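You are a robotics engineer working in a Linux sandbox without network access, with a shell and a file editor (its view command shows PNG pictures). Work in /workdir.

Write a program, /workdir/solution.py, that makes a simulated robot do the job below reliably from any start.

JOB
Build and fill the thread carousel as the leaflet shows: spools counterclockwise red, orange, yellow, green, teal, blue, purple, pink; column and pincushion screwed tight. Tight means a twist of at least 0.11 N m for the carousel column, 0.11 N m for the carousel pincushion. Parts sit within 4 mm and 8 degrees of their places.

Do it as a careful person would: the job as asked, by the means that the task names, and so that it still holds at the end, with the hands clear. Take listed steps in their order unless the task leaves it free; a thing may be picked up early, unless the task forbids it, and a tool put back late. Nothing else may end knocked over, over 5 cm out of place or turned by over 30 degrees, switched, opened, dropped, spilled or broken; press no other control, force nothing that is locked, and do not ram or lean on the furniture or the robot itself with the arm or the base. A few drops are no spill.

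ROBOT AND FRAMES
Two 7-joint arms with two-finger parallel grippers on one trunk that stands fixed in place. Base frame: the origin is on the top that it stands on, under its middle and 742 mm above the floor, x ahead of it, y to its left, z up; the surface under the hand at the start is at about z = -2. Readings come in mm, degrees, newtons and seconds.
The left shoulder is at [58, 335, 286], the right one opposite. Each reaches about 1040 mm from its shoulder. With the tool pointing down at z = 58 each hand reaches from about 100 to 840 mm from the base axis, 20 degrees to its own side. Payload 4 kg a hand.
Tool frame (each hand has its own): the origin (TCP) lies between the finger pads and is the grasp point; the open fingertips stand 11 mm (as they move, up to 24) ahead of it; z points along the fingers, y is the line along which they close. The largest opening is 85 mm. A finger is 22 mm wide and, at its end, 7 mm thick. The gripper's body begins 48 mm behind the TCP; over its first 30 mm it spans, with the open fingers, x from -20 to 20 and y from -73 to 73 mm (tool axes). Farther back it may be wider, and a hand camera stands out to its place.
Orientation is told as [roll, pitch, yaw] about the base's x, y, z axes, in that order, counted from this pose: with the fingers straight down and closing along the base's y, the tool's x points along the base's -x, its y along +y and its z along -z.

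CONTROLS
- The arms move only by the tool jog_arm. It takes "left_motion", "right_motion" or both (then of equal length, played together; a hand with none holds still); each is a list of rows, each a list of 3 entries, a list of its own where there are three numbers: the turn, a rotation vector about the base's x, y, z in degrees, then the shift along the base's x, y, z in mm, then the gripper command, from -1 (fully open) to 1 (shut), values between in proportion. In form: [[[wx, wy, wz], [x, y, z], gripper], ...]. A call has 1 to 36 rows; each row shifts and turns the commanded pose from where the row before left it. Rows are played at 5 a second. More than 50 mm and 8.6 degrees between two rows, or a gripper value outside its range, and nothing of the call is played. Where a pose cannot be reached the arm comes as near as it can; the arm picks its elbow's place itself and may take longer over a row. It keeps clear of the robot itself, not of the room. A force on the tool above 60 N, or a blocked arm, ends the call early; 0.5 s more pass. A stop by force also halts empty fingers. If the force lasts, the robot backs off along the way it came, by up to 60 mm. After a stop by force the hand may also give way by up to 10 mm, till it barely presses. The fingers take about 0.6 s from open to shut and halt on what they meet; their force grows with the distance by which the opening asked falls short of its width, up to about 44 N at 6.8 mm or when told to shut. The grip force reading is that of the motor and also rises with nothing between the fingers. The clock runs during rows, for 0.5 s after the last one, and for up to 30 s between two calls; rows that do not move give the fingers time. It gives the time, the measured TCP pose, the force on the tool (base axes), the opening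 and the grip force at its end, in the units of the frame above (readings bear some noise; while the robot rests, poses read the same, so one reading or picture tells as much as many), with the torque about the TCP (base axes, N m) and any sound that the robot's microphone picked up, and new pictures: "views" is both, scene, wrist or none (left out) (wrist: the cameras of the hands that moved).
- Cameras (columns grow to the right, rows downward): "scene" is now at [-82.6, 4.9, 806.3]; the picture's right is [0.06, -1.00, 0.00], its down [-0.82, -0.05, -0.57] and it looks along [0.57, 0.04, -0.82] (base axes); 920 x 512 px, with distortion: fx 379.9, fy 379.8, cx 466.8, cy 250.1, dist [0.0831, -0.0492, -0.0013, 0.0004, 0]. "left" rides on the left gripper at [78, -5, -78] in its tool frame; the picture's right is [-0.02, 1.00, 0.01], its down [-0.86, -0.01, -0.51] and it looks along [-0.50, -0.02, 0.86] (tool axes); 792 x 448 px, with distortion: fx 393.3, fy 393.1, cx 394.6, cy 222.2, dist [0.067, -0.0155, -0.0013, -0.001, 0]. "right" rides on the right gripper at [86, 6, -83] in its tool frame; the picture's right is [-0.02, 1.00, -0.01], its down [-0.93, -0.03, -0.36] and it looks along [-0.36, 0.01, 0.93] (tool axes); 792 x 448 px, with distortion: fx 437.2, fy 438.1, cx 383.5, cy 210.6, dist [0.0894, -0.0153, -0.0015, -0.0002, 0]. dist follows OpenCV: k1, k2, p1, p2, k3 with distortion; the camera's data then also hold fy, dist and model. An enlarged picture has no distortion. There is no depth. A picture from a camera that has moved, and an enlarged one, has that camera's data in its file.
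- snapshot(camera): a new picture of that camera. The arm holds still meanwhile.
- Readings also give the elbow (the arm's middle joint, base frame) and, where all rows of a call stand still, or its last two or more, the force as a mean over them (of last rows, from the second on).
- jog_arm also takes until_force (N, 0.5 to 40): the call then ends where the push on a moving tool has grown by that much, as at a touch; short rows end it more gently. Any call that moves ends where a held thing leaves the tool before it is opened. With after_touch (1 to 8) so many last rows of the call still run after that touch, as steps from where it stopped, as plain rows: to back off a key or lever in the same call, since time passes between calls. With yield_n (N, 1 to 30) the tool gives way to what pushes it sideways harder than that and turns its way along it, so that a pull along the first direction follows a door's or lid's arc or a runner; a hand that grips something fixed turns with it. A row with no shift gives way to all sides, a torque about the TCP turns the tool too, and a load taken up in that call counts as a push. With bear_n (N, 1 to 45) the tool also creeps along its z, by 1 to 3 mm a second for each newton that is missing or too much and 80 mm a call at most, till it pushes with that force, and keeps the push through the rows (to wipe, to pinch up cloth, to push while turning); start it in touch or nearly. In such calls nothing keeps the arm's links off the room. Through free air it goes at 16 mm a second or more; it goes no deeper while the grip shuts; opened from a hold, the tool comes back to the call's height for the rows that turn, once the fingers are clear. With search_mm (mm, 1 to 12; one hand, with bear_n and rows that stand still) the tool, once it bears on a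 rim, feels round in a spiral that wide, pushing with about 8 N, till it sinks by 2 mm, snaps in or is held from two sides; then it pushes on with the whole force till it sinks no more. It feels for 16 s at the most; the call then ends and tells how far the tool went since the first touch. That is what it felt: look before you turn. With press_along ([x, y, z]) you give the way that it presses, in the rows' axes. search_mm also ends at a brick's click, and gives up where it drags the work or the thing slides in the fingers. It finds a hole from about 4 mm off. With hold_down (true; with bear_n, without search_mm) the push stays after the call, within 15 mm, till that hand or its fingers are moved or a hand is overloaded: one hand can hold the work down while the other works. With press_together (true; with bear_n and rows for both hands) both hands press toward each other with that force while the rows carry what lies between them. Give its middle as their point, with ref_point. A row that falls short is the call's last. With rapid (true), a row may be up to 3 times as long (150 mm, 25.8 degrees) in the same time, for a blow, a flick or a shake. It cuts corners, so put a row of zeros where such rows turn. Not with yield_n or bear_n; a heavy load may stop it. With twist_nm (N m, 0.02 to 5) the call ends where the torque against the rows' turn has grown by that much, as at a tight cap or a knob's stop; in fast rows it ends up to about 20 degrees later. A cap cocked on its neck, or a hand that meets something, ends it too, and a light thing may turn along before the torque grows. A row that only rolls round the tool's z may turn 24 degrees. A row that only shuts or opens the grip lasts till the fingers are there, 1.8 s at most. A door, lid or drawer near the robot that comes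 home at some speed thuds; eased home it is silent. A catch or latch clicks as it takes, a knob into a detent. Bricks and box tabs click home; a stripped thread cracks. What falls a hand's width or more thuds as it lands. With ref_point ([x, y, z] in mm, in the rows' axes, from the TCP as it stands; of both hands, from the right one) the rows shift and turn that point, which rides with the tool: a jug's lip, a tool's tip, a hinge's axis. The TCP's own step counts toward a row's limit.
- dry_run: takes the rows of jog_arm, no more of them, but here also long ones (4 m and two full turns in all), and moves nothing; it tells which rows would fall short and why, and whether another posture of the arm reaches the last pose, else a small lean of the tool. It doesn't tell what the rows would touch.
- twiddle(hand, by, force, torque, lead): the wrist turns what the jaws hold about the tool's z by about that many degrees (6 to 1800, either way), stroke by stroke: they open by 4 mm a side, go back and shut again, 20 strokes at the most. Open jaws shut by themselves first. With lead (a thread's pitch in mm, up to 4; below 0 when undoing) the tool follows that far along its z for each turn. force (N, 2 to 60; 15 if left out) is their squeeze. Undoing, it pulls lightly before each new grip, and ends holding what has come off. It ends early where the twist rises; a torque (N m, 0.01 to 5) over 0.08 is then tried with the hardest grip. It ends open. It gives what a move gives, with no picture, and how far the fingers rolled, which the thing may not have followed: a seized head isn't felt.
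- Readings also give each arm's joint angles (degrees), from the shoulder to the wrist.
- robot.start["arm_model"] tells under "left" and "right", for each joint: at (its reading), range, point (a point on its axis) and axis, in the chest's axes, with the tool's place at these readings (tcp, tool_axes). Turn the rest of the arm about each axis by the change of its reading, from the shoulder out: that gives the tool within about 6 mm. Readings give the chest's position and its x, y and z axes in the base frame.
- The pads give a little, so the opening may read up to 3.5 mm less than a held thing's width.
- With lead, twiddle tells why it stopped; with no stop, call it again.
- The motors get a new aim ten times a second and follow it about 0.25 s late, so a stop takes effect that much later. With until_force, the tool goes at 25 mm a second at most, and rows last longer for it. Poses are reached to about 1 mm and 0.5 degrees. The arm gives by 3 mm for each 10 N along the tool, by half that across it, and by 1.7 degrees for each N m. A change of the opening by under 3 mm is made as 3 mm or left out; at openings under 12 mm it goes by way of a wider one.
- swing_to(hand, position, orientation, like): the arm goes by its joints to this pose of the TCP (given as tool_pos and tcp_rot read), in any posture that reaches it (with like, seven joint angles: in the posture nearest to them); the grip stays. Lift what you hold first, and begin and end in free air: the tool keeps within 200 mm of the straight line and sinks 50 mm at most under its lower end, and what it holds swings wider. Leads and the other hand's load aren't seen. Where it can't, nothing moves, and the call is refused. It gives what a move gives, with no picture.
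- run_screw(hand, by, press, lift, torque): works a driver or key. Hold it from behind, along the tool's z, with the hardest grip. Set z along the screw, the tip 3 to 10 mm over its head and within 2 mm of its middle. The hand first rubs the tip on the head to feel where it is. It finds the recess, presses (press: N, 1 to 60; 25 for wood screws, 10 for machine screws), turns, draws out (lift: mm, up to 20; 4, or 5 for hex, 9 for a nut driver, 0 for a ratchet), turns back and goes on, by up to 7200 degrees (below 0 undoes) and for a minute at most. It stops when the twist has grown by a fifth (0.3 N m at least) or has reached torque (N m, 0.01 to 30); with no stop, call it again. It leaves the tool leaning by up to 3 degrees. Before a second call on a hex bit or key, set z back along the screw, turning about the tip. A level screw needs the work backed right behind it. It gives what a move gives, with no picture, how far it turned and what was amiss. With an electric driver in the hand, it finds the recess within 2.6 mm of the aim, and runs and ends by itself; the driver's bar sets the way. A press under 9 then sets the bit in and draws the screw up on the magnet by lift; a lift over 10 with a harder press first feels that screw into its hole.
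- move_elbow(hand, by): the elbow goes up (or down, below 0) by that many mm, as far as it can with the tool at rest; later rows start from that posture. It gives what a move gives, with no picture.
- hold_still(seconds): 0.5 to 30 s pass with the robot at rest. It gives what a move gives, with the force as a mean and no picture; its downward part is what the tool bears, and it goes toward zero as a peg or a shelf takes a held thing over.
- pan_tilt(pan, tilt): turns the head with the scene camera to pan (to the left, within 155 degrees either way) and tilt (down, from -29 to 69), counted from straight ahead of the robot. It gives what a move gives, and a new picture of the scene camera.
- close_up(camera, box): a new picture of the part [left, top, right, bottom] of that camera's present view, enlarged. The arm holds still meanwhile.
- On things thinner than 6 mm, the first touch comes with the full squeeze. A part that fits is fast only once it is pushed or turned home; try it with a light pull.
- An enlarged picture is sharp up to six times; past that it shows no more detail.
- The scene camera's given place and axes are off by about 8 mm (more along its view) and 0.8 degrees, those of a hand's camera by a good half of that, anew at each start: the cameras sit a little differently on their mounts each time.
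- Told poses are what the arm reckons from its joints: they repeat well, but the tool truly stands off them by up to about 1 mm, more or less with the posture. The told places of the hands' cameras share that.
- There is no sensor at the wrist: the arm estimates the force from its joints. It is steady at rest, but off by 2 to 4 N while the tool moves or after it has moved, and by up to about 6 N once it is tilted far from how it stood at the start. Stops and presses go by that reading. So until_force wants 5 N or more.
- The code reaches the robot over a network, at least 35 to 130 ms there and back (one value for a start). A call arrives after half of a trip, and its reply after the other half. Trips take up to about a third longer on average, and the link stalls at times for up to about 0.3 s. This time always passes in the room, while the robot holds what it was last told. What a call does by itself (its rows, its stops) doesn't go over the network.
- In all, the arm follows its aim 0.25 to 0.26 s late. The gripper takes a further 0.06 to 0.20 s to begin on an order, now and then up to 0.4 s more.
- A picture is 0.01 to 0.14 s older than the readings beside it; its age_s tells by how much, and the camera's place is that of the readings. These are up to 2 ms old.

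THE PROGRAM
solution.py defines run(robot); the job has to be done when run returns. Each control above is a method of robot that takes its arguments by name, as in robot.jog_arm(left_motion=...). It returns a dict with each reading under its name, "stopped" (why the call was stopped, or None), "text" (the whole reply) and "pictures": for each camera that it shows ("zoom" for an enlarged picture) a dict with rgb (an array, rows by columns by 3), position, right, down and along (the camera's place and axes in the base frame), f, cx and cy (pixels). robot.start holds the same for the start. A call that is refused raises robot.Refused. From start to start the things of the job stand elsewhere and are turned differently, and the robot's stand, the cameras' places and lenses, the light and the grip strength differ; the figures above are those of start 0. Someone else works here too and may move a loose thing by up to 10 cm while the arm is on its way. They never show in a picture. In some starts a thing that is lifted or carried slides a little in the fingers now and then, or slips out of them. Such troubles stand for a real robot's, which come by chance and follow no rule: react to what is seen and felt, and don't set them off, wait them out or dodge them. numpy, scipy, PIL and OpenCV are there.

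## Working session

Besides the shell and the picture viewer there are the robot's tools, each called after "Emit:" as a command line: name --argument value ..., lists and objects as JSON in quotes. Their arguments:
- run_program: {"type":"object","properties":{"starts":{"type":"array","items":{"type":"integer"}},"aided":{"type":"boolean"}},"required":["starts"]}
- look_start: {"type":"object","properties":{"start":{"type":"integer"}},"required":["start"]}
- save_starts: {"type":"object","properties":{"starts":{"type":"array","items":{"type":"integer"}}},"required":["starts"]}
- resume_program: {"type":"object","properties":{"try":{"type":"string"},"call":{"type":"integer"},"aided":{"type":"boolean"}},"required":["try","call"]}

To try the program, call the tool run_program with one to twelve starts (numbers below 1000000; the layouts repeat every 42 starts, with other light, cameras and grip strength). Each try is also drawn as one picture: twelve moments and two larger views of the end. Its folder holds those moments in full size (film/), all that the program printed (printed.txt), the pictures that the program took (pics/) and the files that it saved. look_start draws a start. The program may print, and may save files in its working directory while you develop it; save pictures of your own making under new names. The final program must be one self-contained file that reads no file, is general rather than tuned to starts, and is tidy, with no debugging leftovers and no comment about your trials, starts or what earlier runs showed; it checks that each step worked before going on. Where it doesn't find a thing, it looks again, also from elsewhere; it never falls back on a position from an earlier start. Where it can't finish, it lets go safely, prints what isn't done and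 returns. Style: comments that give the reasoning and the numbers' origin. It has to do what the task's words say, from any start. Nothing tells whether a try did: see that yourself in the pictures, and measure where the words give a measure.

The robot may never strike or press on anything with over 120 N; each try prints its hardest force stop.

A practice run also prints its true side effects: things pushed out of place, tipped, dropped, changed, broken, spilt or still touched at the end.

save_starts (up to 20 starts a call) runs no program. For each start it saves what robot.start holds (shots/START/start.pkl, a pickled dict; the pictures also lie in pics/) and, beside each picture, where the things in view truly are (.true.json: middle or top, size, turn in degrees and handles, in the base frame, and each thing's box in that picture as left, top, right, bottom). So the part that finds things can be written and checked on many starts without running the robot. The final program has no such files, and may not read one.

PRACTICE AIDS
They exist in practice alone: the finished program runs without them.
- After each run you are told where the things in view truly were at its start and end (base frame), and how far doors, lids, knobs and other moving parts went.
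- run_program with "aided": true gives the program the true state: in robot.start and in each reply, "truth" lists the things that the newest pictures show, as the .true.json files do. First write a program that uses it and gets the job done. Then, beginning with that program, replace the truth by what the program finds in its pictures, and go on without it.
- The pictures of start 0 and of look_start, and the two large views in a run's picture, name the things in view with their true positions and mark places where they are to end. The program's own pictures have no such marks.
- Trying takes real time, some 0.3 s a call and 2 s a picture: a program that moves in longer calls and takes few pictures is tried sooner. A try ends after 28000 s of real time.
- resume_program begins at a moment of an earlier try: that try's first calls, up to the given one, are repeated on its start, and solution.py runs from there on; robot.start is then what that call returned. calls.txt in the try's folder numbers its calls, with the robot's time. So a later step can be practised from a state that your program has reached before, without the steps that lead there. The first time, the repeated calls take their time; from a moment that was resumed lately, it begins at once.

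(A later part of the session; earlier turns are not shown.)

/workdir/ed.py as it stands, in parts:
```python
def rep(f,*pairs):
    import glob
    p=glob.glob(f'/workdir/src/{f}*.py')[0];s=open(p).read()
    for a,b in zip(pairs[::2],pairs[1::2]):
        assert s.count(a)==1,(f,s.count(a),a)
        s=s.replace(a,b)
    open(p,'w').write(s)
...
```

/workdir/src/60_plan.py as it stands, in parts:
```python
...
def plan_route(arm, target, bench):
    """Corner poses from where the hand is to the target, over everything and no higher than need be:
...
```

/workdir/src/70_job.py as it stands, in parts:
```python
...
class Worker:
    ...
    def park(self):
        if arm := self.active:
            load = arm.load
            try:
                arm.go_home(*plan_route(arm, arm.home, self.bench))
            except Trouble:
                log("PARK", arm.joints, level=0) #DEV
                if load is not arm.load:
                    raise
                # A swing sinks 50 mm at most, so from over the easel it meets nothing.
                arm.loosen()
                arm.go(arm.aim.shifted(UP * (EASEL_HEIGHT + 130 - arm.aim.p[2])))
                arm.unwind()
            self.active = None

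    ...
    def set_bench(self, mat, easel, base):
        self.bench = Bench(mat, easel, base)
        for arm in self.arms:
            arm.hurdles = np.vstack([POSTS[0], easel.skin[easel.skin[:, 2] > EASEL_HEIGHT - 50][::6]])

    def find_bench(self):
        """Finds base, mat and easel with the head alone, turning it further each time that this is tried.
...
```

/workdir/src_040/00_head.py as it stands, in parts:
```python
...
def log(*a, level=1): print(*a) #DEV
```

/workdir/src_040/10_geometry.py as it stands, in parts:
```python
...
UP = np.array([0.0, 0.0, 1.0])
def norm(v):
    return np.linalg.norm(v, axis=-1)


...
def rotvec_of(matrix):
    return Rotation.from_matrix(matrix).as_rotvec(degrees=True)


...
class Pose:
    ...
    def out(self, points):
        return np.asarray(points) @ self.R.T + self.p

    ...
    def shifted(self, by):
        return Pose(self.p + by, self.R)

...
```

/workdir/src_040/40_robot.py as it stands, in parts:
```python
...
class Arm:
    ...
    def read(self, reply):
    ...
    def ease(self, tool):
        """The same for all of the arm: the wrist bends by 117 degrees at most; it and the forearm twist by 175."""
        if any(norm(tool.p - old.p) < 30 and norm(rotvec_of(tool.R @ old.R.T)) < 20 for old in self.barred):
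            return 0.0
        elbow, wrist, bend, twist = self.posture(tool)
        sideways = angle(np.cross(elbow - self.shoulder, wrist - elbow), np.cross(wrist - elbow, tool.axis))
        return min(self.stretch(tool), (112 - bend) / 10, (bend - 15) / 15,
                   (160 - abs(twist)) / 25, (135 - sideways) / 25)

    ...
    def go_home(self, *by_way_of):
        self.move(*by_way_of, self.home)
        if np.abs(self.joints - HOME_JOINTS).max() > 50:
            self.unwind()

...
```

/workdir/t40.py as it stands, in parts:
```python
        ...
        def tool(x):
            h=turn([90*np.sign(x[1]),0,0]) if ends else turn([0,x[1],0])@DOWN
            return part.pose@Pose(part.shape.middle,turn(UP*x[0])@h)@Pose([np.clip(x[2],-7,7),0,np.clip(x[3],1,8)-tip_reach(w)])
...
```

View /workdir/pics/m2.png

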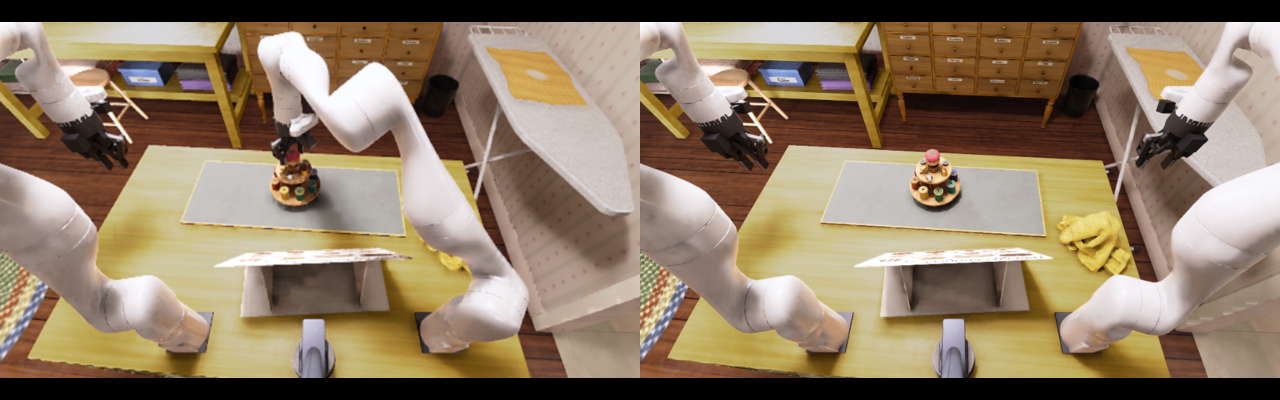

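View /workdir/pics/m.png

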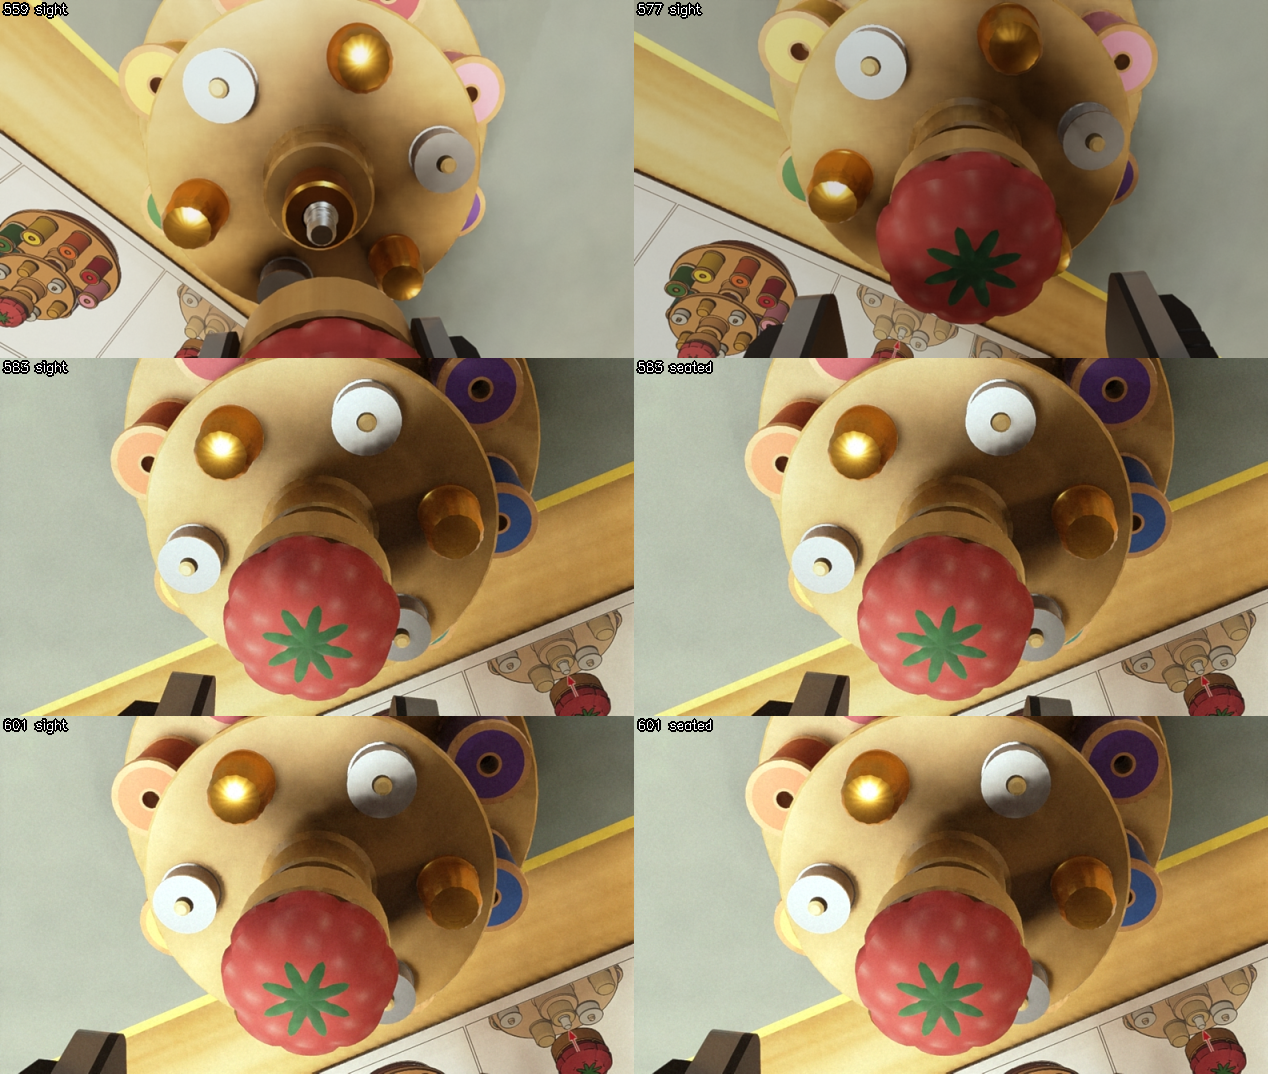

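```bash
cd /workdir && cat > t81.py <<'E'
import glob,re,numpy as np
for f in sorted(glob.glob('runs/0[34]*/log.txt')):
    L=open(f).read().split('\n');out=[];prev=None
    for i,l in enumerate(L):
        m=re.match(r'\[(\d+) (\d+)s\]\s+twiddle ([\d.]+) (None|the).* at \[(.*)\] j7 (\S+)',l)
        if 'checkpoint screw' in l: out.append('|');prev=None;t0=int(re.match(r'\[\d+ (\d+)',l)[1])
        if m:
            p=np.array(m[5].split(),float);t=int(m[2])
            if float(m[3])>5: out.append(f"{float(m[3]):.0f}/{t-t0}s j{float(m[6]):.0f}"+('' if prev is None else f" d{np.linalg.norm((p-prev)[:2]):.1f},{p[2]-prev[2]:.1f}"))
            prev=p;t0=t
        m=re.match(r'\[(\d+) (\d+)s\]\s+wrist (\S+) (\S+)',l)
        if m: out.append(f"w{float(m[3]):.0f}>{float(m[4]):.0f}")
    if out: print(f[5:-8],*out)
E
python3 t81.py | cut -c1-200; python3 - <<'E'
import cv2,numpy as np
a=cv2.imread('/workdir/runs/042_start63/film/10_1145s.png');b=cv2.imread('/workdir/runs/042_start63/film/11_1218s.png')
cv2.imwrite('/workdir/pics/m2.png',cv2.resize(np.hstack([a[135:215,255:335],b[135:215,255:335]]),None,fx=7,fy=7,interpolation=cv2.INTER_CUBIC))
E
```

```text
030_start126 | 930/62s j-175 1651/74s j-37 d0.5,-3.5 w-6>-11 w-12>-13 w-13>-14 | 930/66s j-176 1432/53s j-106 d0.1,-1.2 w5>-10
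030_start127 | 920/62s j-174 1422/51s j-107 d0.7,-1.4 w0>-16 | 920/64s j173 1422/53s j107 d0.4,-0.5 w4>19
030_start129 | 910/62s j-169 1531/63s j-38 d0.4,-1.6 w12>6 | 900/62s j-166 1431/63s j-7 d0.1,-0.1 w-3>-3
030_start130 | 920/62s j-175 1631/73s j-27 d0.3,-3.0 w11>6 | 930/63s j176 1422/52s j106 d0.6,-1.5 w5>19
030_start131 | 900/61s j-158 1556/63s j-56 d0.6,-1.5 w7>1 w1>0 | 890/63s j-157 1431/63s j-5 d1.0,-1.0 w3>3
030_start134 | 920/61s j-175 1422/52s j-127 d0.9,-0.3 w-0>-21 | 880/63s j-175 1433/63s j-41 d1.0,-1.2 w-34>-35
030_start135 | 910/62s j-164 1592/64s j-112 d0.5,-1.5 w6>-10 | 840/62s j-166 1419/64s j-7 d1.7,0.4 w-50>-46
030_start138 | 920/62s j-175 1641/73s j-35 d0.4,-1.4 w-10>-14 | 930/66s j-175 1432/54s j-102 d0.8,-1.2 w5>-9
030_start140 | 910/61s j-168 1592/65s j-116 d0.1,-0.7 w-3>-19 | 910/65s j-170 1412/54s j-114 d0.7,0.4 w3>-11
030_start142 | 910/61s j-172 1630/73s j-28 d0.1,-1.2 w2>-2 | 890/64s j-167 1431/62s j-21 d0.4,-0.5 w-17>-17
031_start20 | 910/61s j-167 682/65s j-117 d0.7,-1.6 w-3>-20 | 890/62s j-172 540/63s j-28 d0.9,-0.5 w-18>-20
031_start21 | 900/62s j-162 605/62s j-29 d1.8,-0.7 w1>-2 | 910/62s j166 502/55s j107 d0.7,-1.3 w1>14
031_start22 | 920/62s j-175 656/64s j-74 d0.4,-1.6 w6>-6 | 920/64s j-176 502/53s j-108 d0.6,-0.3 w-5>-18
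031_start23 | 940/62s j-175 721/73s j-36 d0.6,-3.3 w16>7 w7>6 | 930/68s j-175 502/56s j-101 d1.0,-1.3 w1>-13
031_start24 | 920/61s j-172 720/73s j-30 d0.5,-1.6 w10>4 16/31s j-11 d0.1,0.1 w5>2 | 920/63s j-175 502/52s j-106 d0.6,-0.1 w5>-9
031_start25 | 900/61s j-162 682/64s j-112 d1.0,-2.5 w3>-10 w-9>-10 | 920/63s j172 502/53s j109 d0.3,-1.3 w6>20
031_start26 | 890/62s j-166 543/60s j-28 d0.4,-1.3 w2>-0 | 1020/67s j-163 414/53s j2 d2.2,0.4 w122>116
031_start27 | 920/62s j-173 682/64s j-123 d0.3,-1.6 w10>-12 w-12>-13 | 930/64s j-175 501/53s j-104 d0.4,-1.0 w8>-7
031_start29 | 910/61s j-167 721/73s j-16 d0.1,-2.5 w-4>-6 w-5>-7 | 910/63s j-171 502/53s j-114 d1.0,-0.9 w-1>-15
032_start112 | 940/62s j-175 682/65s j-127 d0.4,-2.1 w8>-16 | 940/67s j-176 476/54s j-100 d0.5,-0.9 w4>-9
032_start28 | 930/62s j-175 682/64s j-130 d0.3,-2.7 w6>-17 w-18>-18
032_start70 | 930/62s j-175 682/64s j-131 d0.1,-2.9 w10>-14 w-14>-16
034_start154 | 940/62s j-176 682/65s j-128 d0.7,-1.1 w18>-7 w-8>-8 | 950/68s j-176 476/54s j-91 d0.8,-1.1 w15>1
034_start196 | 930/61s j-175 721/73s j-35 d0.4,-2.3 w11>4 w3>3
034_start28 | 930/62s j-175 682/65s j-130 d0.9,-1.5 w4>-19 | 940/68s j-175 476/54s j-101 d0.3,-1.1 w4>-10
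034_start59 | 850/60s j-153 692/65s j-98 d0.4,-2.0 w-33>-37 | 890/62s j-158 541/62s j0 d0.9,0.3 w6>6
034_start60 | 940/63s j-175 682/64s j-110 d0.5,-1.5 w10>-11 | 940/66s j-176 476/53s j-100 d1.4,0.0 w10>-4
034_start70 | 930/62s j-175 682/65s j-127 d0.3,-1.5 w-12>-31 | 940/65s j-175 476/54s j-98 d0.6,-1.0 w12>-2
035_start196 | 940/67s j-175 476/53s j-102 d1.0,-1.7 w-3>-16
037_start31 | 920/62s j-175 682/65s j-127 d0.8,-2.6 w10>-14 | 930/66s j-176 501/54s j-102 d2.3,0.2 w5>-9
037_start33 | 910/61s j-171 616/64s j-32 d1.5,-1.6 w1>-3 w-3>-5 | 900/62s j-169 501/54s j-136 d0.4,-0.4 w-6>-21
037_start34 | 930/63s j-175 682/66s j-124 d0.3,-1.2 w9>-12 | 930/66s j-176 502/53s j-107 d0.9,-0.8 w8>-7
037_start36 | 910/62s j-169 682/65s j-118 d0.8,-1.4 w3>-15 | 910/63s j-176 502/53s j-116 d0.5,-0.6 w-14>-26
037_start39 | 910/61s j-169 644/72s j-62 d0.4,-0.2 w0>-9 17/30s j-25 d0.4,-0.4 w-10>-12 | 910/63s j-174 502/53s j-119 d0.4,-0.8 w2>-13
037_start73 | 920/62s j-174 682/64s j-124 d0.3,-1.8 w6>-16 w-16>-17 | 930/66s j-175 501/53s j-106 d0.5,-1.1 w3>-12
037_start76 | 930/62s j-175 681/63s j-99 d1.3,-1.9 w8>-9 w-9>-10 | 920/63s j-175 512/57s j-104 d0.3,-1.4 w0>-14
038_start215 | 180/22s j4 w8>8 | 900/61s j164 682/66s j111 d0.4,-1.8 w-1>12 | 900/66s j-167 531/64s j-3 d0.7,-1.2 w9>8
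038_start224 | 910/61s j-169 682/65s j-122 d0.4,-1.9 w10>-10 | 910/65s j-171 502/53s j-114 d0.4,-0.2 w0>-14
038_start226 | 910/61s j-169 682/66s j-122 d0.9,-1.5 w3>-16 w-16>-16 | 900/63s j-175 502/52s j-125 d0.2,-0.7 w-15>-29
038_start37 | 900/61s j-166 682/65s j-101 d0.6,-0.7 w-4>-18 w-17>-18 | 900/64s j-171 500/54s j-136 d0.4,-0.1 w-14>-27
038_start72 | 910/61s j-171 711/73s j-16 d0.6,-2.0 w5>2 | 920/64s j168 502/52s j100 d1.3,-1.1 w-8>6
038_start73 | 920/63s j-175 681/64s j-113 d0.7,-1.6 w7>-14 w-13>-14 | 930/66s j-175 502/54s j-104 d2.1,-0.8 w7>-8
038_start74 | 920/61s j-173 711/72s j-21 d0.4,-2.0 w21>16 | 940/64s j175 476/54s j96 d0.1,-1.0 w-13>3
038_start77 | 930/61s j-175 680/64s j-147 d0.8,-1.6 w10>-17 w-17>-18 | 930/66s j-176 502/53s j-104 d0.9,-0.2 w8>-7
038_start78 | 920/61s j-173 553/61s j-51 d0.8,-0.9 w-2>-10 | 910/62s j-175 502/54s j-118 d0.5,-0.5 w-11>-24
038_start80 | 910/61s j-171 682/64s j-120 d0.1,-2.7 w-7>-24 w-24>-26 | 900/64s j158 501/54s j124 d0.5,-1.9 w-5>9
042_start124 | 900/61s j-165 682/65s j-114 d0.9,-2.8 w5>-10 | 900/64s j-166 531/62s j-10 d0.8,-0.1 w4>3
042_start166 | 910/61s j-166 682/64s j-116 d0.3,-2.1 w13>-3 | 900/63s j-164 502/54s j-110 d1.0,-0.8 w2>-10
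042_start40 | 910/61s j-170 723/73s j-17 d0.9,-2.8 w2>-0 w-0>-0 | 910/64s j-170 492/53s j-108 d1.1,0.1 w7>-5
042_start63 | 900/61s j-165 605/63s j-19 d0.4,-1.6 w-2>-4 | 900/64s j-161 502/54s j-107 d0.9,-0.7 w8>-2
042_start64 | 920/61s j-174 721/73s j-27 d1.2,-2.3 w-4>-8 | 920/63s j-176 502/53s j-107 d0.3,-0.8 w5>-9
042_start71 | 910/62s j-167 593/70s j-15 d0.5,-1.0 w-3>-5 w-5>-7 | 920/64s j-176 502/53s j-110 d0.4,-1.2 w-1>-14
042_start81 | 920/61s j-174 721/74s j-29 d0.4,-2.1 w-0>-5 | 920/63s j-176 347/61s j-175 d13.1,-5.4 173/36s j-24 d7.4,-0.1 w4>0 w-45>-44
042_start82 | 910/60s j-166 682/65s j-114 d0.6,-1.3 w16>-0 | 900/63s j-162 499/53s j-126 d0.4,-0.5 w2>-11
042_start83 | 910/61s j-170 723/72s j-22 d0.4,-2.1 w8>5 w4>4 | 900/65s j-164 502/54s j-114 d0.3,-1.6 w-1>-13
```

View /workdir/pics/m2.png

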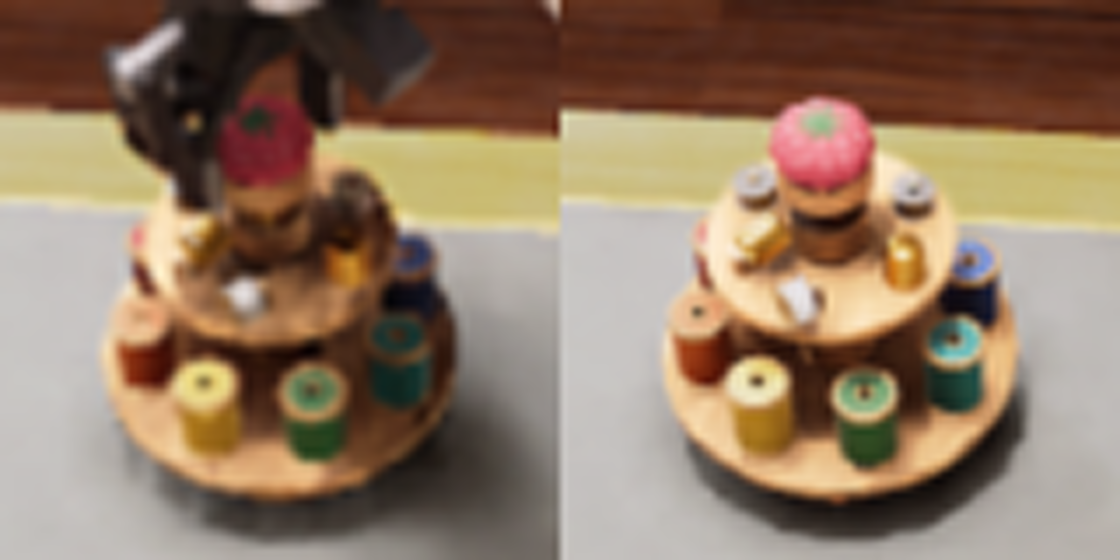

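```bash
cd /workdir && cat src/60*; cat src/22* | head -70
```

```text
# ---------------------------------------------------------------- planning

# Where the pads take each part: its width there, the height of the spot on its axis that lies
# between them, and how far the fingertips go past that spot. The column's tip stays 3 mm off the palm.
HOLDS = {RING: (34, 6, 3.5), LARGE: (36, 20, 8), SPOOL: (31, 24, 8), COLUMN: (26, 43, 6), SMALL: (36, 19, 7),
         BOBBIN: (21, 6, 3.5), THIMBLE: (19, 11, 6), COLLAR: (22, 8, 5), CUSHION: (46, 11, 8)}
MOST_LEAN = 53.0                   # degrees; beyond this the hand comes down to the mat
SHOVE, SHOVE_OPENING = 42.0, 50.0  # mm: brings a part out from under the rim, and lets the fingers pass it


def width_of(shape, held):
    """The width between the pads of a part that has this pose in the tool frame."""
    return shape.height if abs(held.axis[1]) > 0.9 else HOLDS[shape][0]


def held_straight(shape):
    """The pose in the tool frame of a part that is held along its axis."""
    width, spot, depth = HOLDS[shape]
    return Pose(UP * (spot - depth + tip_reach(width)), DOWN)


def rests(arm, shape, held):
    """The poses, on a floor at the origin, in which a part held like this can be let go so that it ends
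    on its foot. If the hand needs the room, it may be tilted up to 25 degrees short of toppling."""
    back = -held.inverse().axis
    most = np.clip(np.degrees(np.arctan2(2 * shape.radius, shape.height)) - 25, 0, angle(back, UP))
    hand = corners(arm.boxes(width_of(shape, held)))
    poses = [resting(shape, turn(unit(swing(back, UP)) * tilt)) for tilt in (0, most / 2, most)]
    return [pose for pose in poses if angle(pose.R @ back, UP) < MOST_LEAN
            and (pose @ held.inverse()).out(hand)[:, 2].min() > 1.0]


def resting(shape, R):
    return Pose(UP * (0.3 - shape.lowest(R)) - (R @ shape.middle) * [1, 1, 0], R)


def grips(arm, part, tight):
    """Tool poses that would hold the part, each with a cost. A grip along its axis costs under 10,
    a slanted one from which it can be stood up under 30; with the rest it can only be laid elsewhere."""
    shape = part.shape
    _, spot, depth = HOLDS[shape]
    tilt = part.pose.tilt if part.pose.tilt > 3 else 0.0
    R = turn(UP * bearing(part.pose.axis)) @ turn([0, tilt, 0])
    frames = [Pose(part.pose.out(UP * spot) - R[:, 2] * spot, R @ turn(UP * roll)) for roll in range(0, 360, 10)]
    slants = [0] + [sign * s for s in (10, 20, 30, 38, 45, 52, 60, 75, 90, 105, 120, 135) for sign in (1, -1)]
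    holds = [(slant, Pose(UP * spot, turn([0, slant, 0]) @ DOWN)) for slant in slants]
    if shape.height < WIDEST - 20:  # a part that has rolled up against something is still free at its ends
        holds += [(150, Pose(shape.middle, turn([side, 0, 0]))) for side in (90, -90)]
    offsets = itertools.product((0, 3, -3, 6, -6) if tilt or tight else [0], (0, 1.5, 3, 5))
    for (aside, shallow), (slant, hold) in itertools.product(offsets, holds):
        grip = hold @ Pose([aside, 0, depth - shallow - tip_reach(width_of(shape, hold.inverse()))])
        tools = [tool for tool in (frame @ grip for frame in frames) if -tool.R[2, 2] > np.cos(np.radians(MOST_LEAN))
                 and abs(tool.R[2, 1]) < (0.1 if slant and not tight else 0.6)]
        if tools and shallow < depth:
            upright = abs(slant) < 150 and rests(arm, shape, grip.inverse())
            cost = (0 if not slant else 10 + (abs(slant) + upright[0].tilt) / 10 if upright
                    else 30 + abs(abs(slant) - 90) / 10)
            yield from ((cost + abs(aside) / 3 + shallow / 2 + 2 * abs(tool.R[2, 1]), tool) for tool in tools)


def plan_grasp(arm, part, bench, others, tight=False):
    """The cheapest grip that the arm reaches with room to come in: cost, tool pose and opening, or None."""
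    # Roomy first: (extra cost, gap beside each pad, distance from other parts).
    # In a `tight` place the fingers may just brush by: their boxes are up to 2 mm too thick.
    margins = [(0, 7, 6.0), (1, 5, 3.0), (3, 3, 1.0)] + [(25, 2, 0.0), (50, 1.7, -2.0)] * tight
    options = []
    for cost, tool in grips(arm, part, tight):
        ease = min(arm.ease(tool), arm.ease(tool.shifted(-50 * tool.axis)))
        if ease > 0.2:
            cost += 1.5 * max(1.5 - ease, 0) + abs(arm.posture(tool)[3]) / 200
            cost += 2.5 * sum(norm(tool.p - old.p) < 10 and abs(tool.R[:, 1] @ old.R[:, 1]) > 0.85
                              and angle(tool.axis, old.axis) < 12 for old in bench.balked)
            options += [(cost + extra, tool, play, spare) for extra, play, spare in margins]
    for cost, tool, play, spare in sorted(options, key=lambda option: option[0]):
        width = width_of(part.shape, tool.inverse() @ part.pose)
        boxes, slim = arm.boxes(width + 2 * play), min(spare, 0) * np.array([[-1, -1, 0], [1, 1, 0]])
        if bench.room(tool, finger_boxes(width) + slim) > 0.8 and all(
                bench.room(pose, boxes + slim) > 0.8 and clearance(pose, boxes, others, abs(spare) + 1) > spare
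                and clearance(pose, boxes, [part], 2.0) > 1.5
                for pose in (tool.shifted(-back * tool.axis) for back in (0, 12, 28, 50))):
            return cost, tool, width + 2 * play
    return None


def free_spots(part, bench):
    """Places on the mat for this part: the roomiest and nearest ones, then a sample of the rest."""
    half = MAT_HALF - min(part.shape.reach + 15, 60)
    spots = bench.mat.pose.out([(x, y, 0) for x in np.linspace(-half[0], half[0], 9)
                                for y in np.linspace(-half[1], half[1], 25)])
    free = np.min([norm((spots - other.middle)[:, :2]) - other.shape.radius for other in bench.besides(part)], 0)
    free = np.minimum(free, norm((spots - bench.built[0].pose.p)[:, :2]) - LARGE.radius - 35) - part.shape.radius
    free = np.minimum(free, off_posts(spots) - 200)  # what a leaning hand takes up
    order = np.argsort(0.06 * norm(spots - part.middle) - np.minimum(free, 55))
    spots = spots[order][free[order] > 15]
    return np.vstack([spots[:45], spots[45::4]])


def plan_rest(arm, bench, next_arms):
    """Where to put the held part down so that one of `next_arms` can take it better: standing if the grip
    allows that, else lying the right way for it, else just as it hangs. Gives the tool pose and opening."""
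    part, shape = arm.load, arm.load.shape
    others, opening = bench.besides(part), width_of(shape, arm.held) + 16
    boxes = arm.boxes(opening)
    righting = swing(-arm.held.inverse().axis, UP)
    lying, hanging = resting(shape, turn(unit(righting) * 90)), resting(shape, turn(righting))
    hanging = hanging.shifted(UP * max(tip_reach(0) + 1 - (hanging @ arm.held.inverse()).p[2], 0))
    for rest in rests(arm, shape, arm.held) + [lying, hanging]:
        turned = [Pose(R=turn(UP * yaw)) @ rest @ arm.held.inverse() for yaw in range(0, 360, 20)]
        for spot in free_spots(part, bench):
            for tool in sorted((tool.shifted(spot) for tool in turned), key=arm.strain):
                if all(arm.ease(at) > 0.5 and bench.room(at, boxes) > 0.5 and clearance(at, boxes, others, 9.0) > 8
                       for at in (tool, tool.shifted(UP * 40), tool.shifted(-50 * tool.axis))):
                    grasps = (plan_grasp(hand, Part(shape, tool @ arm.held), bench, others) for hand in next_arms)
                    if rest is hanging or any(grasp and grasp[0] < (30 if rest is lying else 10) for grasp in grasps):
                        return tool, opening
                    if rest is not lying:
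                        break
    raise Trouble(f"there is no room on the mat for the {part}")


def plan_shove(arm, bench, way):
    """The tool pose in which both fingertips touch the large turntable's rim, to slide the carousel
    in this direction, or None. One tip would glance off a rim that spins, and a higher push would tip it."""
    large = next(part for part in bench.built if part.shape is LARGE)
    there = Part(LARGE, large.pose.shifted(way * SHOVE))
    if bench.off_mat(there.middle) > -BASE.radius or bench.headroom(there.skin) < 15:
        return None
    touch = large.pose.p + UP * 4 - way * np.sqrt(LARGE.radius ** 2 - (SHOVE_OPENING / 2) ** 2)
    boxes, tools = arm.boxes(SHOVE_OPENING), []
    for lean, side in itertools.product((0.25, 0.5, 0.8), (1, -1)):
        R = attitude(bearing(-side * way), unit(UP - lean * way))
        tool = Pose(touch - R @ [11 * side, 0, tip_reach(SHOVE_OPENING)], R)
        if clearance(tool.shifted(-5 * way), boxes, bench.built) > 3 and all(
                arm.ease(at) > 0.3 and clearance(at, boxes, bench.loose, bench.room(at, boxes)) > 1
                for at in (tool.shifted(way * s) for s in np.linspace(-10, SHOVE, 5))):
            tools.append(tool)
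    return max(tools, key=arm.ease, default=None)


def margin(arm, tool, bench):
    """The least distance of the hand and its load from all else, up to 15 mm."""
    boxes, others = arm.boxes(arm.opening), bench.besides(arm.load)
    least = clearance(tool, boxes, others, min(15.0, bench.room(tool, boxes)))
    if arm.load and least > -3:
        carried = Part(arm.load.shape, tool @ arm.held)
        least = min(bench.headroom(carried.skin), gap(carried, others, least))
    return least


def plan_lift(arm, bench):
    """Where to lift a part just taken: straight up, unless it has to be drawn out from under something."""
    def worst(end):
        way = arm.way(arm.aim, end, 10.0) + [end.shifted(UP * z) for z in (15, 30, 50)]
        return min(-1.0, *(margin(arm, tool, bench) for tool in way))
    return max((arm.aim.shifted(UP * 18 - arm.aim.axis * [out, out, 0]) for out in (0, 25, 50, 80)), key=worst)


def plan_route(arm, target, bench):
    """Corner poses from where the hand is to the target, over everything and no higher than need be:
    what slips out of the fingers should not fall far."""
    start = arm.aim
    ends = [(end, margin(arm, end, bench)) for end in (start, target)]
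    ease = min(0.0, arm.ease(start), arm.ease(target)) - 0.3

    def free(tool, bend, spare):
        # Near an end the way may be as narrow as it is there.
        wanted = min([spare] + [least - 1.5 + 0.15 * norm((tool.p - end.p)[:2]) for end, least in ends])
        return arm.stretch(tool) > ease and arm.posture(tool)[2] > bend and margin(arm, tool, bench) >= wanted

    lowest = min(start.p[2], target.p[2])
    # A wrist that comes nearly straight may flip over, so ways that keep it bent come first, and narrow ones last.
    bent = min(22.0, arm.posture(start)[2] - 3, arm.posture(target)[2] - 3)
    for limits, height in itertools.product([(bent, 14), (0, 14), (0, 3)], np.arange(lowest, lowest + 400, 15.0)):
        route = [arm.drawn_in(end.shifted(UP * (height - end.p[2]))) for end in (start, target) if height > end.p[2]]
        route.append(target)
        if all(free(tool, *limits) for a, b in zip([start] + route, route) for tool in arm.way(a, b, 14.0)):
            return route
    arm.barred.append(target)
    raise Trouble(f"the {arm.side} hand has no free way to {target.p.round()}")


def plan_view(arm, bench, point, distance, twist, sideways, past):
    """A free, reachable tool pose that shows the point `past` these parts,
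    as near to the one asked for as can be, or None."""
    out = unit((point - arm.shoulder) * [1, 1, 0])
    changes = itertools.product((0, 30, 70, 130), (0, 0.25, -0.25, 0.5, -0.5), (0, 35, -35, 80, -80), {0, sideways})
    boxes = arm.boxes(arm.opening)
    for further, inward, more, less in sorted(changes, key=lambda change: np.abs(change) @ [1 / 60, 2, 1 / 50, 12]):
        back = unit(UP - inward * out + (sideways - less) * np.cross(UP, out))
        tool = arm.view(point, distance + further, twist + more, back)
        if (arm.ease(tool) > 0.6 and clearance(tool, boxes, bench.parts, bench.room(tool, boxes)) > 15
                and not any(part.hides(point[None], tool.out(arm.eye.p)).any() for part in past)):
            return tool
    return None

# Sizes in mm, measured on the parts with calibrated hand cameras.
BORE = 5.3
BASE = Shape("base", [(0, 0), (70, 0, 0.3), (70, 10), (66, 14, 0), (58, 15), (54, 20), (5, 20, 0.3), *stud(75)])
RING = Shape("bearing ring", [(BORE, 0, 0.5), (16, 0, 0.5), (17, 1), (17, 11), (16, 12, 0.5), (BORE, 12)],
             reversible=True)
LARGE = Shape("large turntable",
              [(BORE, 0, 0.3), (89, 0, 0), (90, 1, 0.4), (90, 7), (89, 8, 0.6), (20, 8, 0.2), (18, 10, 0),
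               (18, 29), (17, 30, 0.6), (BORE, 30, 2)],
              circle_of([(2.9, 8, 0.4), (2.9, 38.8, 0.7), (1.75, 40, 0.7), (0, 40)], 68, range(0, 360, 45)),
              period=45)
SPOOL = Shape("spool", [(3.3, 0), (4.55, -0.1), (12.4, -0.1), (15, 0, 0.7), (15.5, 1, 0.4), (15.5, 3, 0.7),
                        (14.4, 4.6, 0.5), (14.4, 39.4, 0.5), (15.5, 41, 0.7), (15.5, 43, 0.4), (15, 44, 0.7),
                        (12.4, 44.1), (4.55, 44.1), (3.3, 44)], reversible=True)
COLUMN = Shape("column", [(4, 0), (12, 0, 0.3), (13, 1, 0.7), (13, 18, 0.1), (11.3, 20, 0), (13, 22, 0.5),
                          (13, 49), (12, 50, 0.7), (5, 50, 0.5), *stud(106)])
SMALL = Shape("small turntable",
              [(BORE, 0, 0.3), (59, 0, 0), (60, 1, 0.4), (60, 7), (59, 8, 0.6), (20, 8, 0.2), (18, 10, 0),
               (18, 27), (17, 28, 0.6), (BORE, 28, 2)],
              circle_of([(2.7, 8, 0.4), (2.7, 24, 0.7), (1.7, 25, 0.7), (0, 25)], 44, (0, 120, 240))
              + circle_of([(6.2, 8, 0.4), (6.2, 22), (4.2, 24, 0.7), (0, 24)], 44, (60, 180, 300)),
              period=120)
BOBBIN = Shape("bobbin", [(3, 0), (10.5, 0), (10.5, 1, 0.5), (9.7, 1, 0.4), (9.7, 11, 0.4), (10.5, 11, 0.5),
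                          (10.5, 12), (3, 12)], reversible=True)
THIMBLE = Shape("thimble", [(7, 0), (10.1, 0, 0.7), (10.2, 2.2, 0.7), (9.4, 2.8, 0), (9, 17.1, 0),
                            (7.45, 20.8, 0.7), (0, 22)])
COLLAR = Shape("collar", [(BORE, 0), (10, 0, 0.7), (11, 1), (11, 15), (10, 16, 0.7), (BORE, 16)], reversible=True)
CUSHION = Shape("pincushion", [(4, 0), (21.2, 0, 0.3), (22.2, 1), (22.2, 15, 0.7), (21.2, 16, 0.5), (19, 16, 0),
                               (23.9, 22.5, 0), (22.4, 29, 0), (16.8, 34, 0), (9, 36.2, 0), (0, 36.2)])
# The heights of the faces that are wide enough for a fallen part to stay on.
TOPS = {BASE: 20, LARGE: 8, SPOOL: 44, SMALL: 8}

# The mat lies on the table; its grey field has a border.
MAT_HALF, MAT_THICKNESS, MAT_BORDER = np.array([145.0, 380.0]), 10.0, 6.0
MAT = Slab("mat", MAT_HALF, MAT_BORDER)
# The leaflet leans back by 30 degrees on its easel; the origin is under its lower edge.
EASEL_HALF, EASEL_HEIGHT = 212.0, 266.0
EASEL = Wire("easel", [(0, 212, 4), (-152, 212, 266), (-152, -212, 266), (0, -212, 4), (0, 212, 4)],
             [(-80, 212, 3), (-192, 212, 3), (-192, -212, 3), (-80, -212, 3)])
```

```bash
cd /workdir && cat src/50*; cat tail_res.py; ls shots | tr '\n' ' '
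```

```text
# ---------------------------------------------------------------- the bench

class Part:
    """A shape at a pose. Spools also have a colour."""

    def __init__(self, shape, pose, colour=None):
        self.shape, self.pose, self.colour = shape, pose, colour

    def __str__(self):
        return f"{self.colour} {self.shape.name}" if self.colour else self.shape.name

    @property
    def middle(self):
        return self.pose.out(self.shape.middle)

    @property
    def skin(self):
        return self.pose.out(self.shape.skin)

    @property
    def lowest(self):
        return self.pose.p[2] + self.shape.lowest(self.pose.R)

    def hides(self, points, eye):
        return self.shape.hides(self.pose.into(points), self.pose.into(eye))

    def distance(self, points):
        """How far the points are from the cylinder round this part; below 0 inside it."""
        own = self.pose.into(points) - self.shape.middle
        return outside(np.stack([norm(own[..., :2]) - self.shape.radius,
                                 np.abs(own[..., 2]) - self.shape.height / 2], -1))


def outside(excess):
    """The signed distance from a box, given by how much each coordinate lies beyond it."""
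    return norm(np.maximum(excess, 0)) + np.minimum(excess.max(-1), 0)


def off_posts(points):
    return norm(points[:, None, :2] - POSTS[:, 0, :2]).min(1) - POST_RADIUS


def clearance(tool, boxes, parts, least=30.0):
    """The least distance of the hand from these parts, if it is under `least`."""
    centres, halves = boxes.mean(1), np.ptp(boxes, axis=1) / 2
    for part in parts:
        near = outside(np.abs(tool.into(part.middle) - centres) - halves) < part.shape.reach + least
        if least > -3 and near.any():
            points = tool.into(part.skin)
            low, high = boxes[near, 0].min(0) - least, boxes[near, 1].max(0) + least
            points = points[((points > low) & (points < high)).all(1)]
            least = outside(np.abs(points[:, None] - centres[near]) - halves[near]).min(initial=least)
    return least


def gap(part, parts, least=30.0):
    """The least distance of one part from these others, if it is under `least`."""
    near = [other for other in parts if part.distance(other.middle) < other.shape.reach + least]
    return min([least] + [max(part.distance(other.skin).min(), other.distance(part.skin).min()) for other in near])


class Bench:
    """What is known of the work place. `built` is the carousel so far, base first.
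    `loose` is None until the other parts have been looked for. `missed` lists parts that seemed
    to be there but did not stand or allow a close look, and `balked` the tool poses of grasps that failed."""

    def __init__(self, mat, easel, base):
        self.mat, self.easel, self.built, self.loose = mat, easel, [base], None
        self.missed, self.balked = [], []

    @property
    def parts(self):
        return self.built + (self.loose or [])

    def besides(self, *parts):
        return [part for part in self.parts if part not in parts]

    def off_mat(self, points):
        return outside(np.abs(self.mat.pose.into(points)[..., :2]) - MAT_HALF)

    def floor(self, points):
        """The height of the mat or the table under the points. The mat's edge is known to 1.5 mm."""
        return self.mat.pose.p[2] - MAT_THICKNESS * (self.off_mat(points) > 1.5)

    def raised(self, part):
        """Whether the part lies on another one."""
        return bool(part.lowest > self.mat.pose.p[2] + 5)

    def roofed(self, part):
        """Whether the part is under the large turntable's rim."""
        apart = [norm((part.middle - other.middle)[:2]) for other in self.built if other.shape is LARGE]
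        return not self.raised(part) and min(apart, default=np.inf) < LARGE.radius + 3

    def sunk(self, part):
        """Whether the part would be inside the mat or the robot, as when one of their corners is taken for it."""
        return (((self.off_mat(part.skin) < -4) & (part.skin[:, 2] < self.mat.pose.p[2] - 5)).any()
                or off_posts(part.skin).min() < 0)

    def levels(self, part):
        """The heights on which a part seen about here may rest. On the carousel, hub and pins may prop it up."""
        return part.lowest + np.arange(0, 22, 7) if self.raised(part) else set(self.floor(ball(part.middle, 30)))

    def off_easel(self, points):
        x, y, z = np.moveaxis(self.easel.pose.into(points), -1, 0)
        return outside(np.stack([0.866 * x + 0.5 * z - 3, np.abs(y) - EASEL_HALF, z - EASEL_HEIGHT], -1))

    def headroom(self, points):
        """The least distance of the points from mat, table, easel and posts, and from parts not yet seen."""
        unseen = COLUMN.height if self.loose is None else 0.0
        return min((points[:, 2] - self.floor(points)).min() - unseen, self.off_easel(points).min() - 3,
                   off_posts(points).min())

    def room(self, tool, boxes):
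        """The least distance of the hand from mat, table, easel and posts."""
        posts = outside(np.abs(tool.into(np.vstack(POSTS))[:, None] - boxes.mean(1)) - np.ptp(boxes, axis=1) / 2)
        least = min(30.0, posts.min() - POST_RADIUS, self.headroom(tool.out(corners(boxes))))
        return clearance(tool, boxes, [self.mat, self.easel], least)

    def orient(self, part, before=None):
        """Of two like ends, the top is the upper one. On a lying part it is the one that
        was the top `before`, or else the outer one, as on a part that toppled off the mat."""
        axis = part.pose.axis
        hint = axis @ before.axis if before else self.off_mat(part.middle + axis) - self.off_mat(part.middle)
        if part.shape.reversible and axis[2] + 0.4 * hint < 0:
            part.pose = part.pose @ Pose(UP * part.shape.height, DOWN)

    def cells(self):
        """The mat and the table round it in six overlapping boxes, each by its corners."""
        return [self.mat.pose.out(corners(np.array([[x - 135, y - 195, -10], [x + 135, y + 195, 20]])))
                for y in (310, 0, -310) for x in (-100, 100)]
def run(robot):
    global PX
    cv2.setNumThreads(1)
    PX=Proxy(robot)
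    job=restore('/workdir/runs/034_start196/state_589.pkl')
    try:
        job.build();log('END',job.steps_done,'of',len(STEPS),level=0)
    except BaseException: log(traceback.format_exc(),level=1);log(traceback.format_exc().split('\n')[-2],level=0)
0 1 10 11 12 13 14 15 16 17 18 19 2 3 4 5 6 7 8 9 
```

```bash
cd /workdir && cp -r src src_042 && python3 - <<'E'
from ed import *
rep('70','''            load = arm.load
            try:
                arm.go_home(*plan_route(arm, arm.home, self.bench))
''','''            load = arm.load
            # Before the bench is known the hands keep to their home's height at least, which is over the easel.
            risen = arm.aim.shifted(UP * max(arm.home.p[2] - arm.aim.p[2], 0))
            try:
                arm.go_home(*plan_route(arm, arm.home, self.bench) if self.bench else [risen])
''')
rep('70','''        for arm in self.arms:
            arm.go_home(arm.aim.shifted(UP * max(arm.home.p[2] - arm.aim.p[2], 0)))
''','''        for arm in self.arms:
            self.active = arm
            self.park()
''')
rep('40','''        if any(norm(tool.p - old.p) < 30 and norm(rotvec_of(tool.R @ old.R.T)) < 20 for old in self.barred):
            return 0.0
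''','''        if any(norm(tool.p - old.p) < 30 and norm(rotvec_of(tool.R @ old.R.T)) < 20
               for old in self.barred if old is not self.home):
            return 0.0
''')
E
cat ed.py; cat runs/042_start67/pics/000_left.json | head -30; ls runs/042_start67 runs/042_start67/pics
```

```text
def rep(f,*pairs):
    import glob
    p=glob.glob(f'/workdir/src/{f}*.py')[0];s=open(p).read()
    for a,b in zip(pairs[::2],pairs[1::2]):
        assert s.count(a)==1,(f,s.count(a),a)
        s=s.replace(a,b)
    open(p,'w').write(s)
def between(f,a,b,new):
    import glob
    p=glob.glob(f'/workdir/src/{f}*.py')[0];s=open(p).read()
    i=s.index(a);j=s.index(b,i+1) if b else len(s)
    open(p,'w').write(s[:i]+new+s[j:])
{"position": [353.8, 335.7, 422.4], "right": [0.0599, 0.9965, 0.0577], "down": [0.8745, -0.0803, 0.4784], "along": [0.4814, 0.0218, -0.8762], "f": 378.8, "cx": 393.4, "cy": 220.8, "fy": 378.8, "dist": [0.1, -0.0282, -0.0002, 0.0002, 0], "model": "radial", "age_s": 0.04}runs/042_start67:
calls.txt
film
film.png
log.txt
pics
pics.pkl
printed.txt
solution.py
state_1.pkl
state_2.pkl
state_3.pkl
state_4.pkl
state_5.pkl
state_6.pkl
state_7.pkl
state_8.pkl

runs/042_start67/pics:
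000_left.json
000_left.png
000_right.json
000_right.png
000_scene.json
000_scene.png
```

Emit:
save_starts --starts '[67,109,151,25,2001,2002,2003,2004,2005,2006,2007,2008,2009,2010,2011,2012,2013,2014,2015,2016]'

```text
shots/67: start.pkl, pics/000_scene.true.json, pics/000_right.true.json, pics/000_left.true.json
shots/109: start.pkl, pics/000_scene.true.json, pics/000_right.true.json, pics/000_left.true.json
shots/151: start.pkl, pics/000_scene.true.json, pics/000_right.true.json, pics/000_left.true.json
shots/25: start.pkl, pics/000_scene.true.json, pics/000_right.true.json, pics/000_left.true.json
shots/2001: start.pkl, pics/000_scene.true.json, pics/000_right.true.json, pics/000_left.true.json
shots/2002: start.pkl, pics/000_scene.true.json, pics/000_right.true.json, pics/000_left.true.json
shots/2003: start.pkl, pics/000_scene.true.json, pics/000_right.true.json, pics/000_left.true.json
shots/2004: start.pkl, pics/000_scene.true.json, pics/000_right.true.json, pics/000_left.true.json
shots/2005: start.pkl, pics/000_scene.true.json, pics/000_right.true.json, pics/000_left.true.json
shots/2006: start.pkl, pics/000_scene.true.json, pics/000_right.true.json, pics/000_left.true.json
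shots/2007: start.pkl, pics/000_scene.true.json, pics/000_right.true.json, pics/000_left.true.json
shots/2008: start.pkl, pics/000_scene.true.json, pics/000_right.true.json, pics/000_left.true.json
shots/2009: start.pkl, pics/000_scene.true.json, pics/000_right.true.json, pics/000_left.true.json
shots/2010: start.pkl, pics/000_scene.true.json, pics/000_right.true.json, pics/000_left.true.json
shots/2011: start.pkl, pics/000_scene.true.json, pics/000_right.true.json, pics/000_left.true.json
shots/2012: start.pkl, pics/000_scene.true.json, pics/000_right.true.json, pics/000_left.true.json
shots/2013: start.pkl, pics/000_scene.true.json, pics/000_right.true.json, pics/000_left.true.json
shots/2014: start.pkl, pics/000_scene.true.json, pics/000_right.true.json, pics/000_left.true.json
shots/2015: start.pkl, pics/000_scene.true.json, pics/000_right.true.json, pics/000_left.true.json
shots/2016: start.pkl, pics/000_scene.true.json, pics/000_right.true.json, pics/000_left.true.json
```

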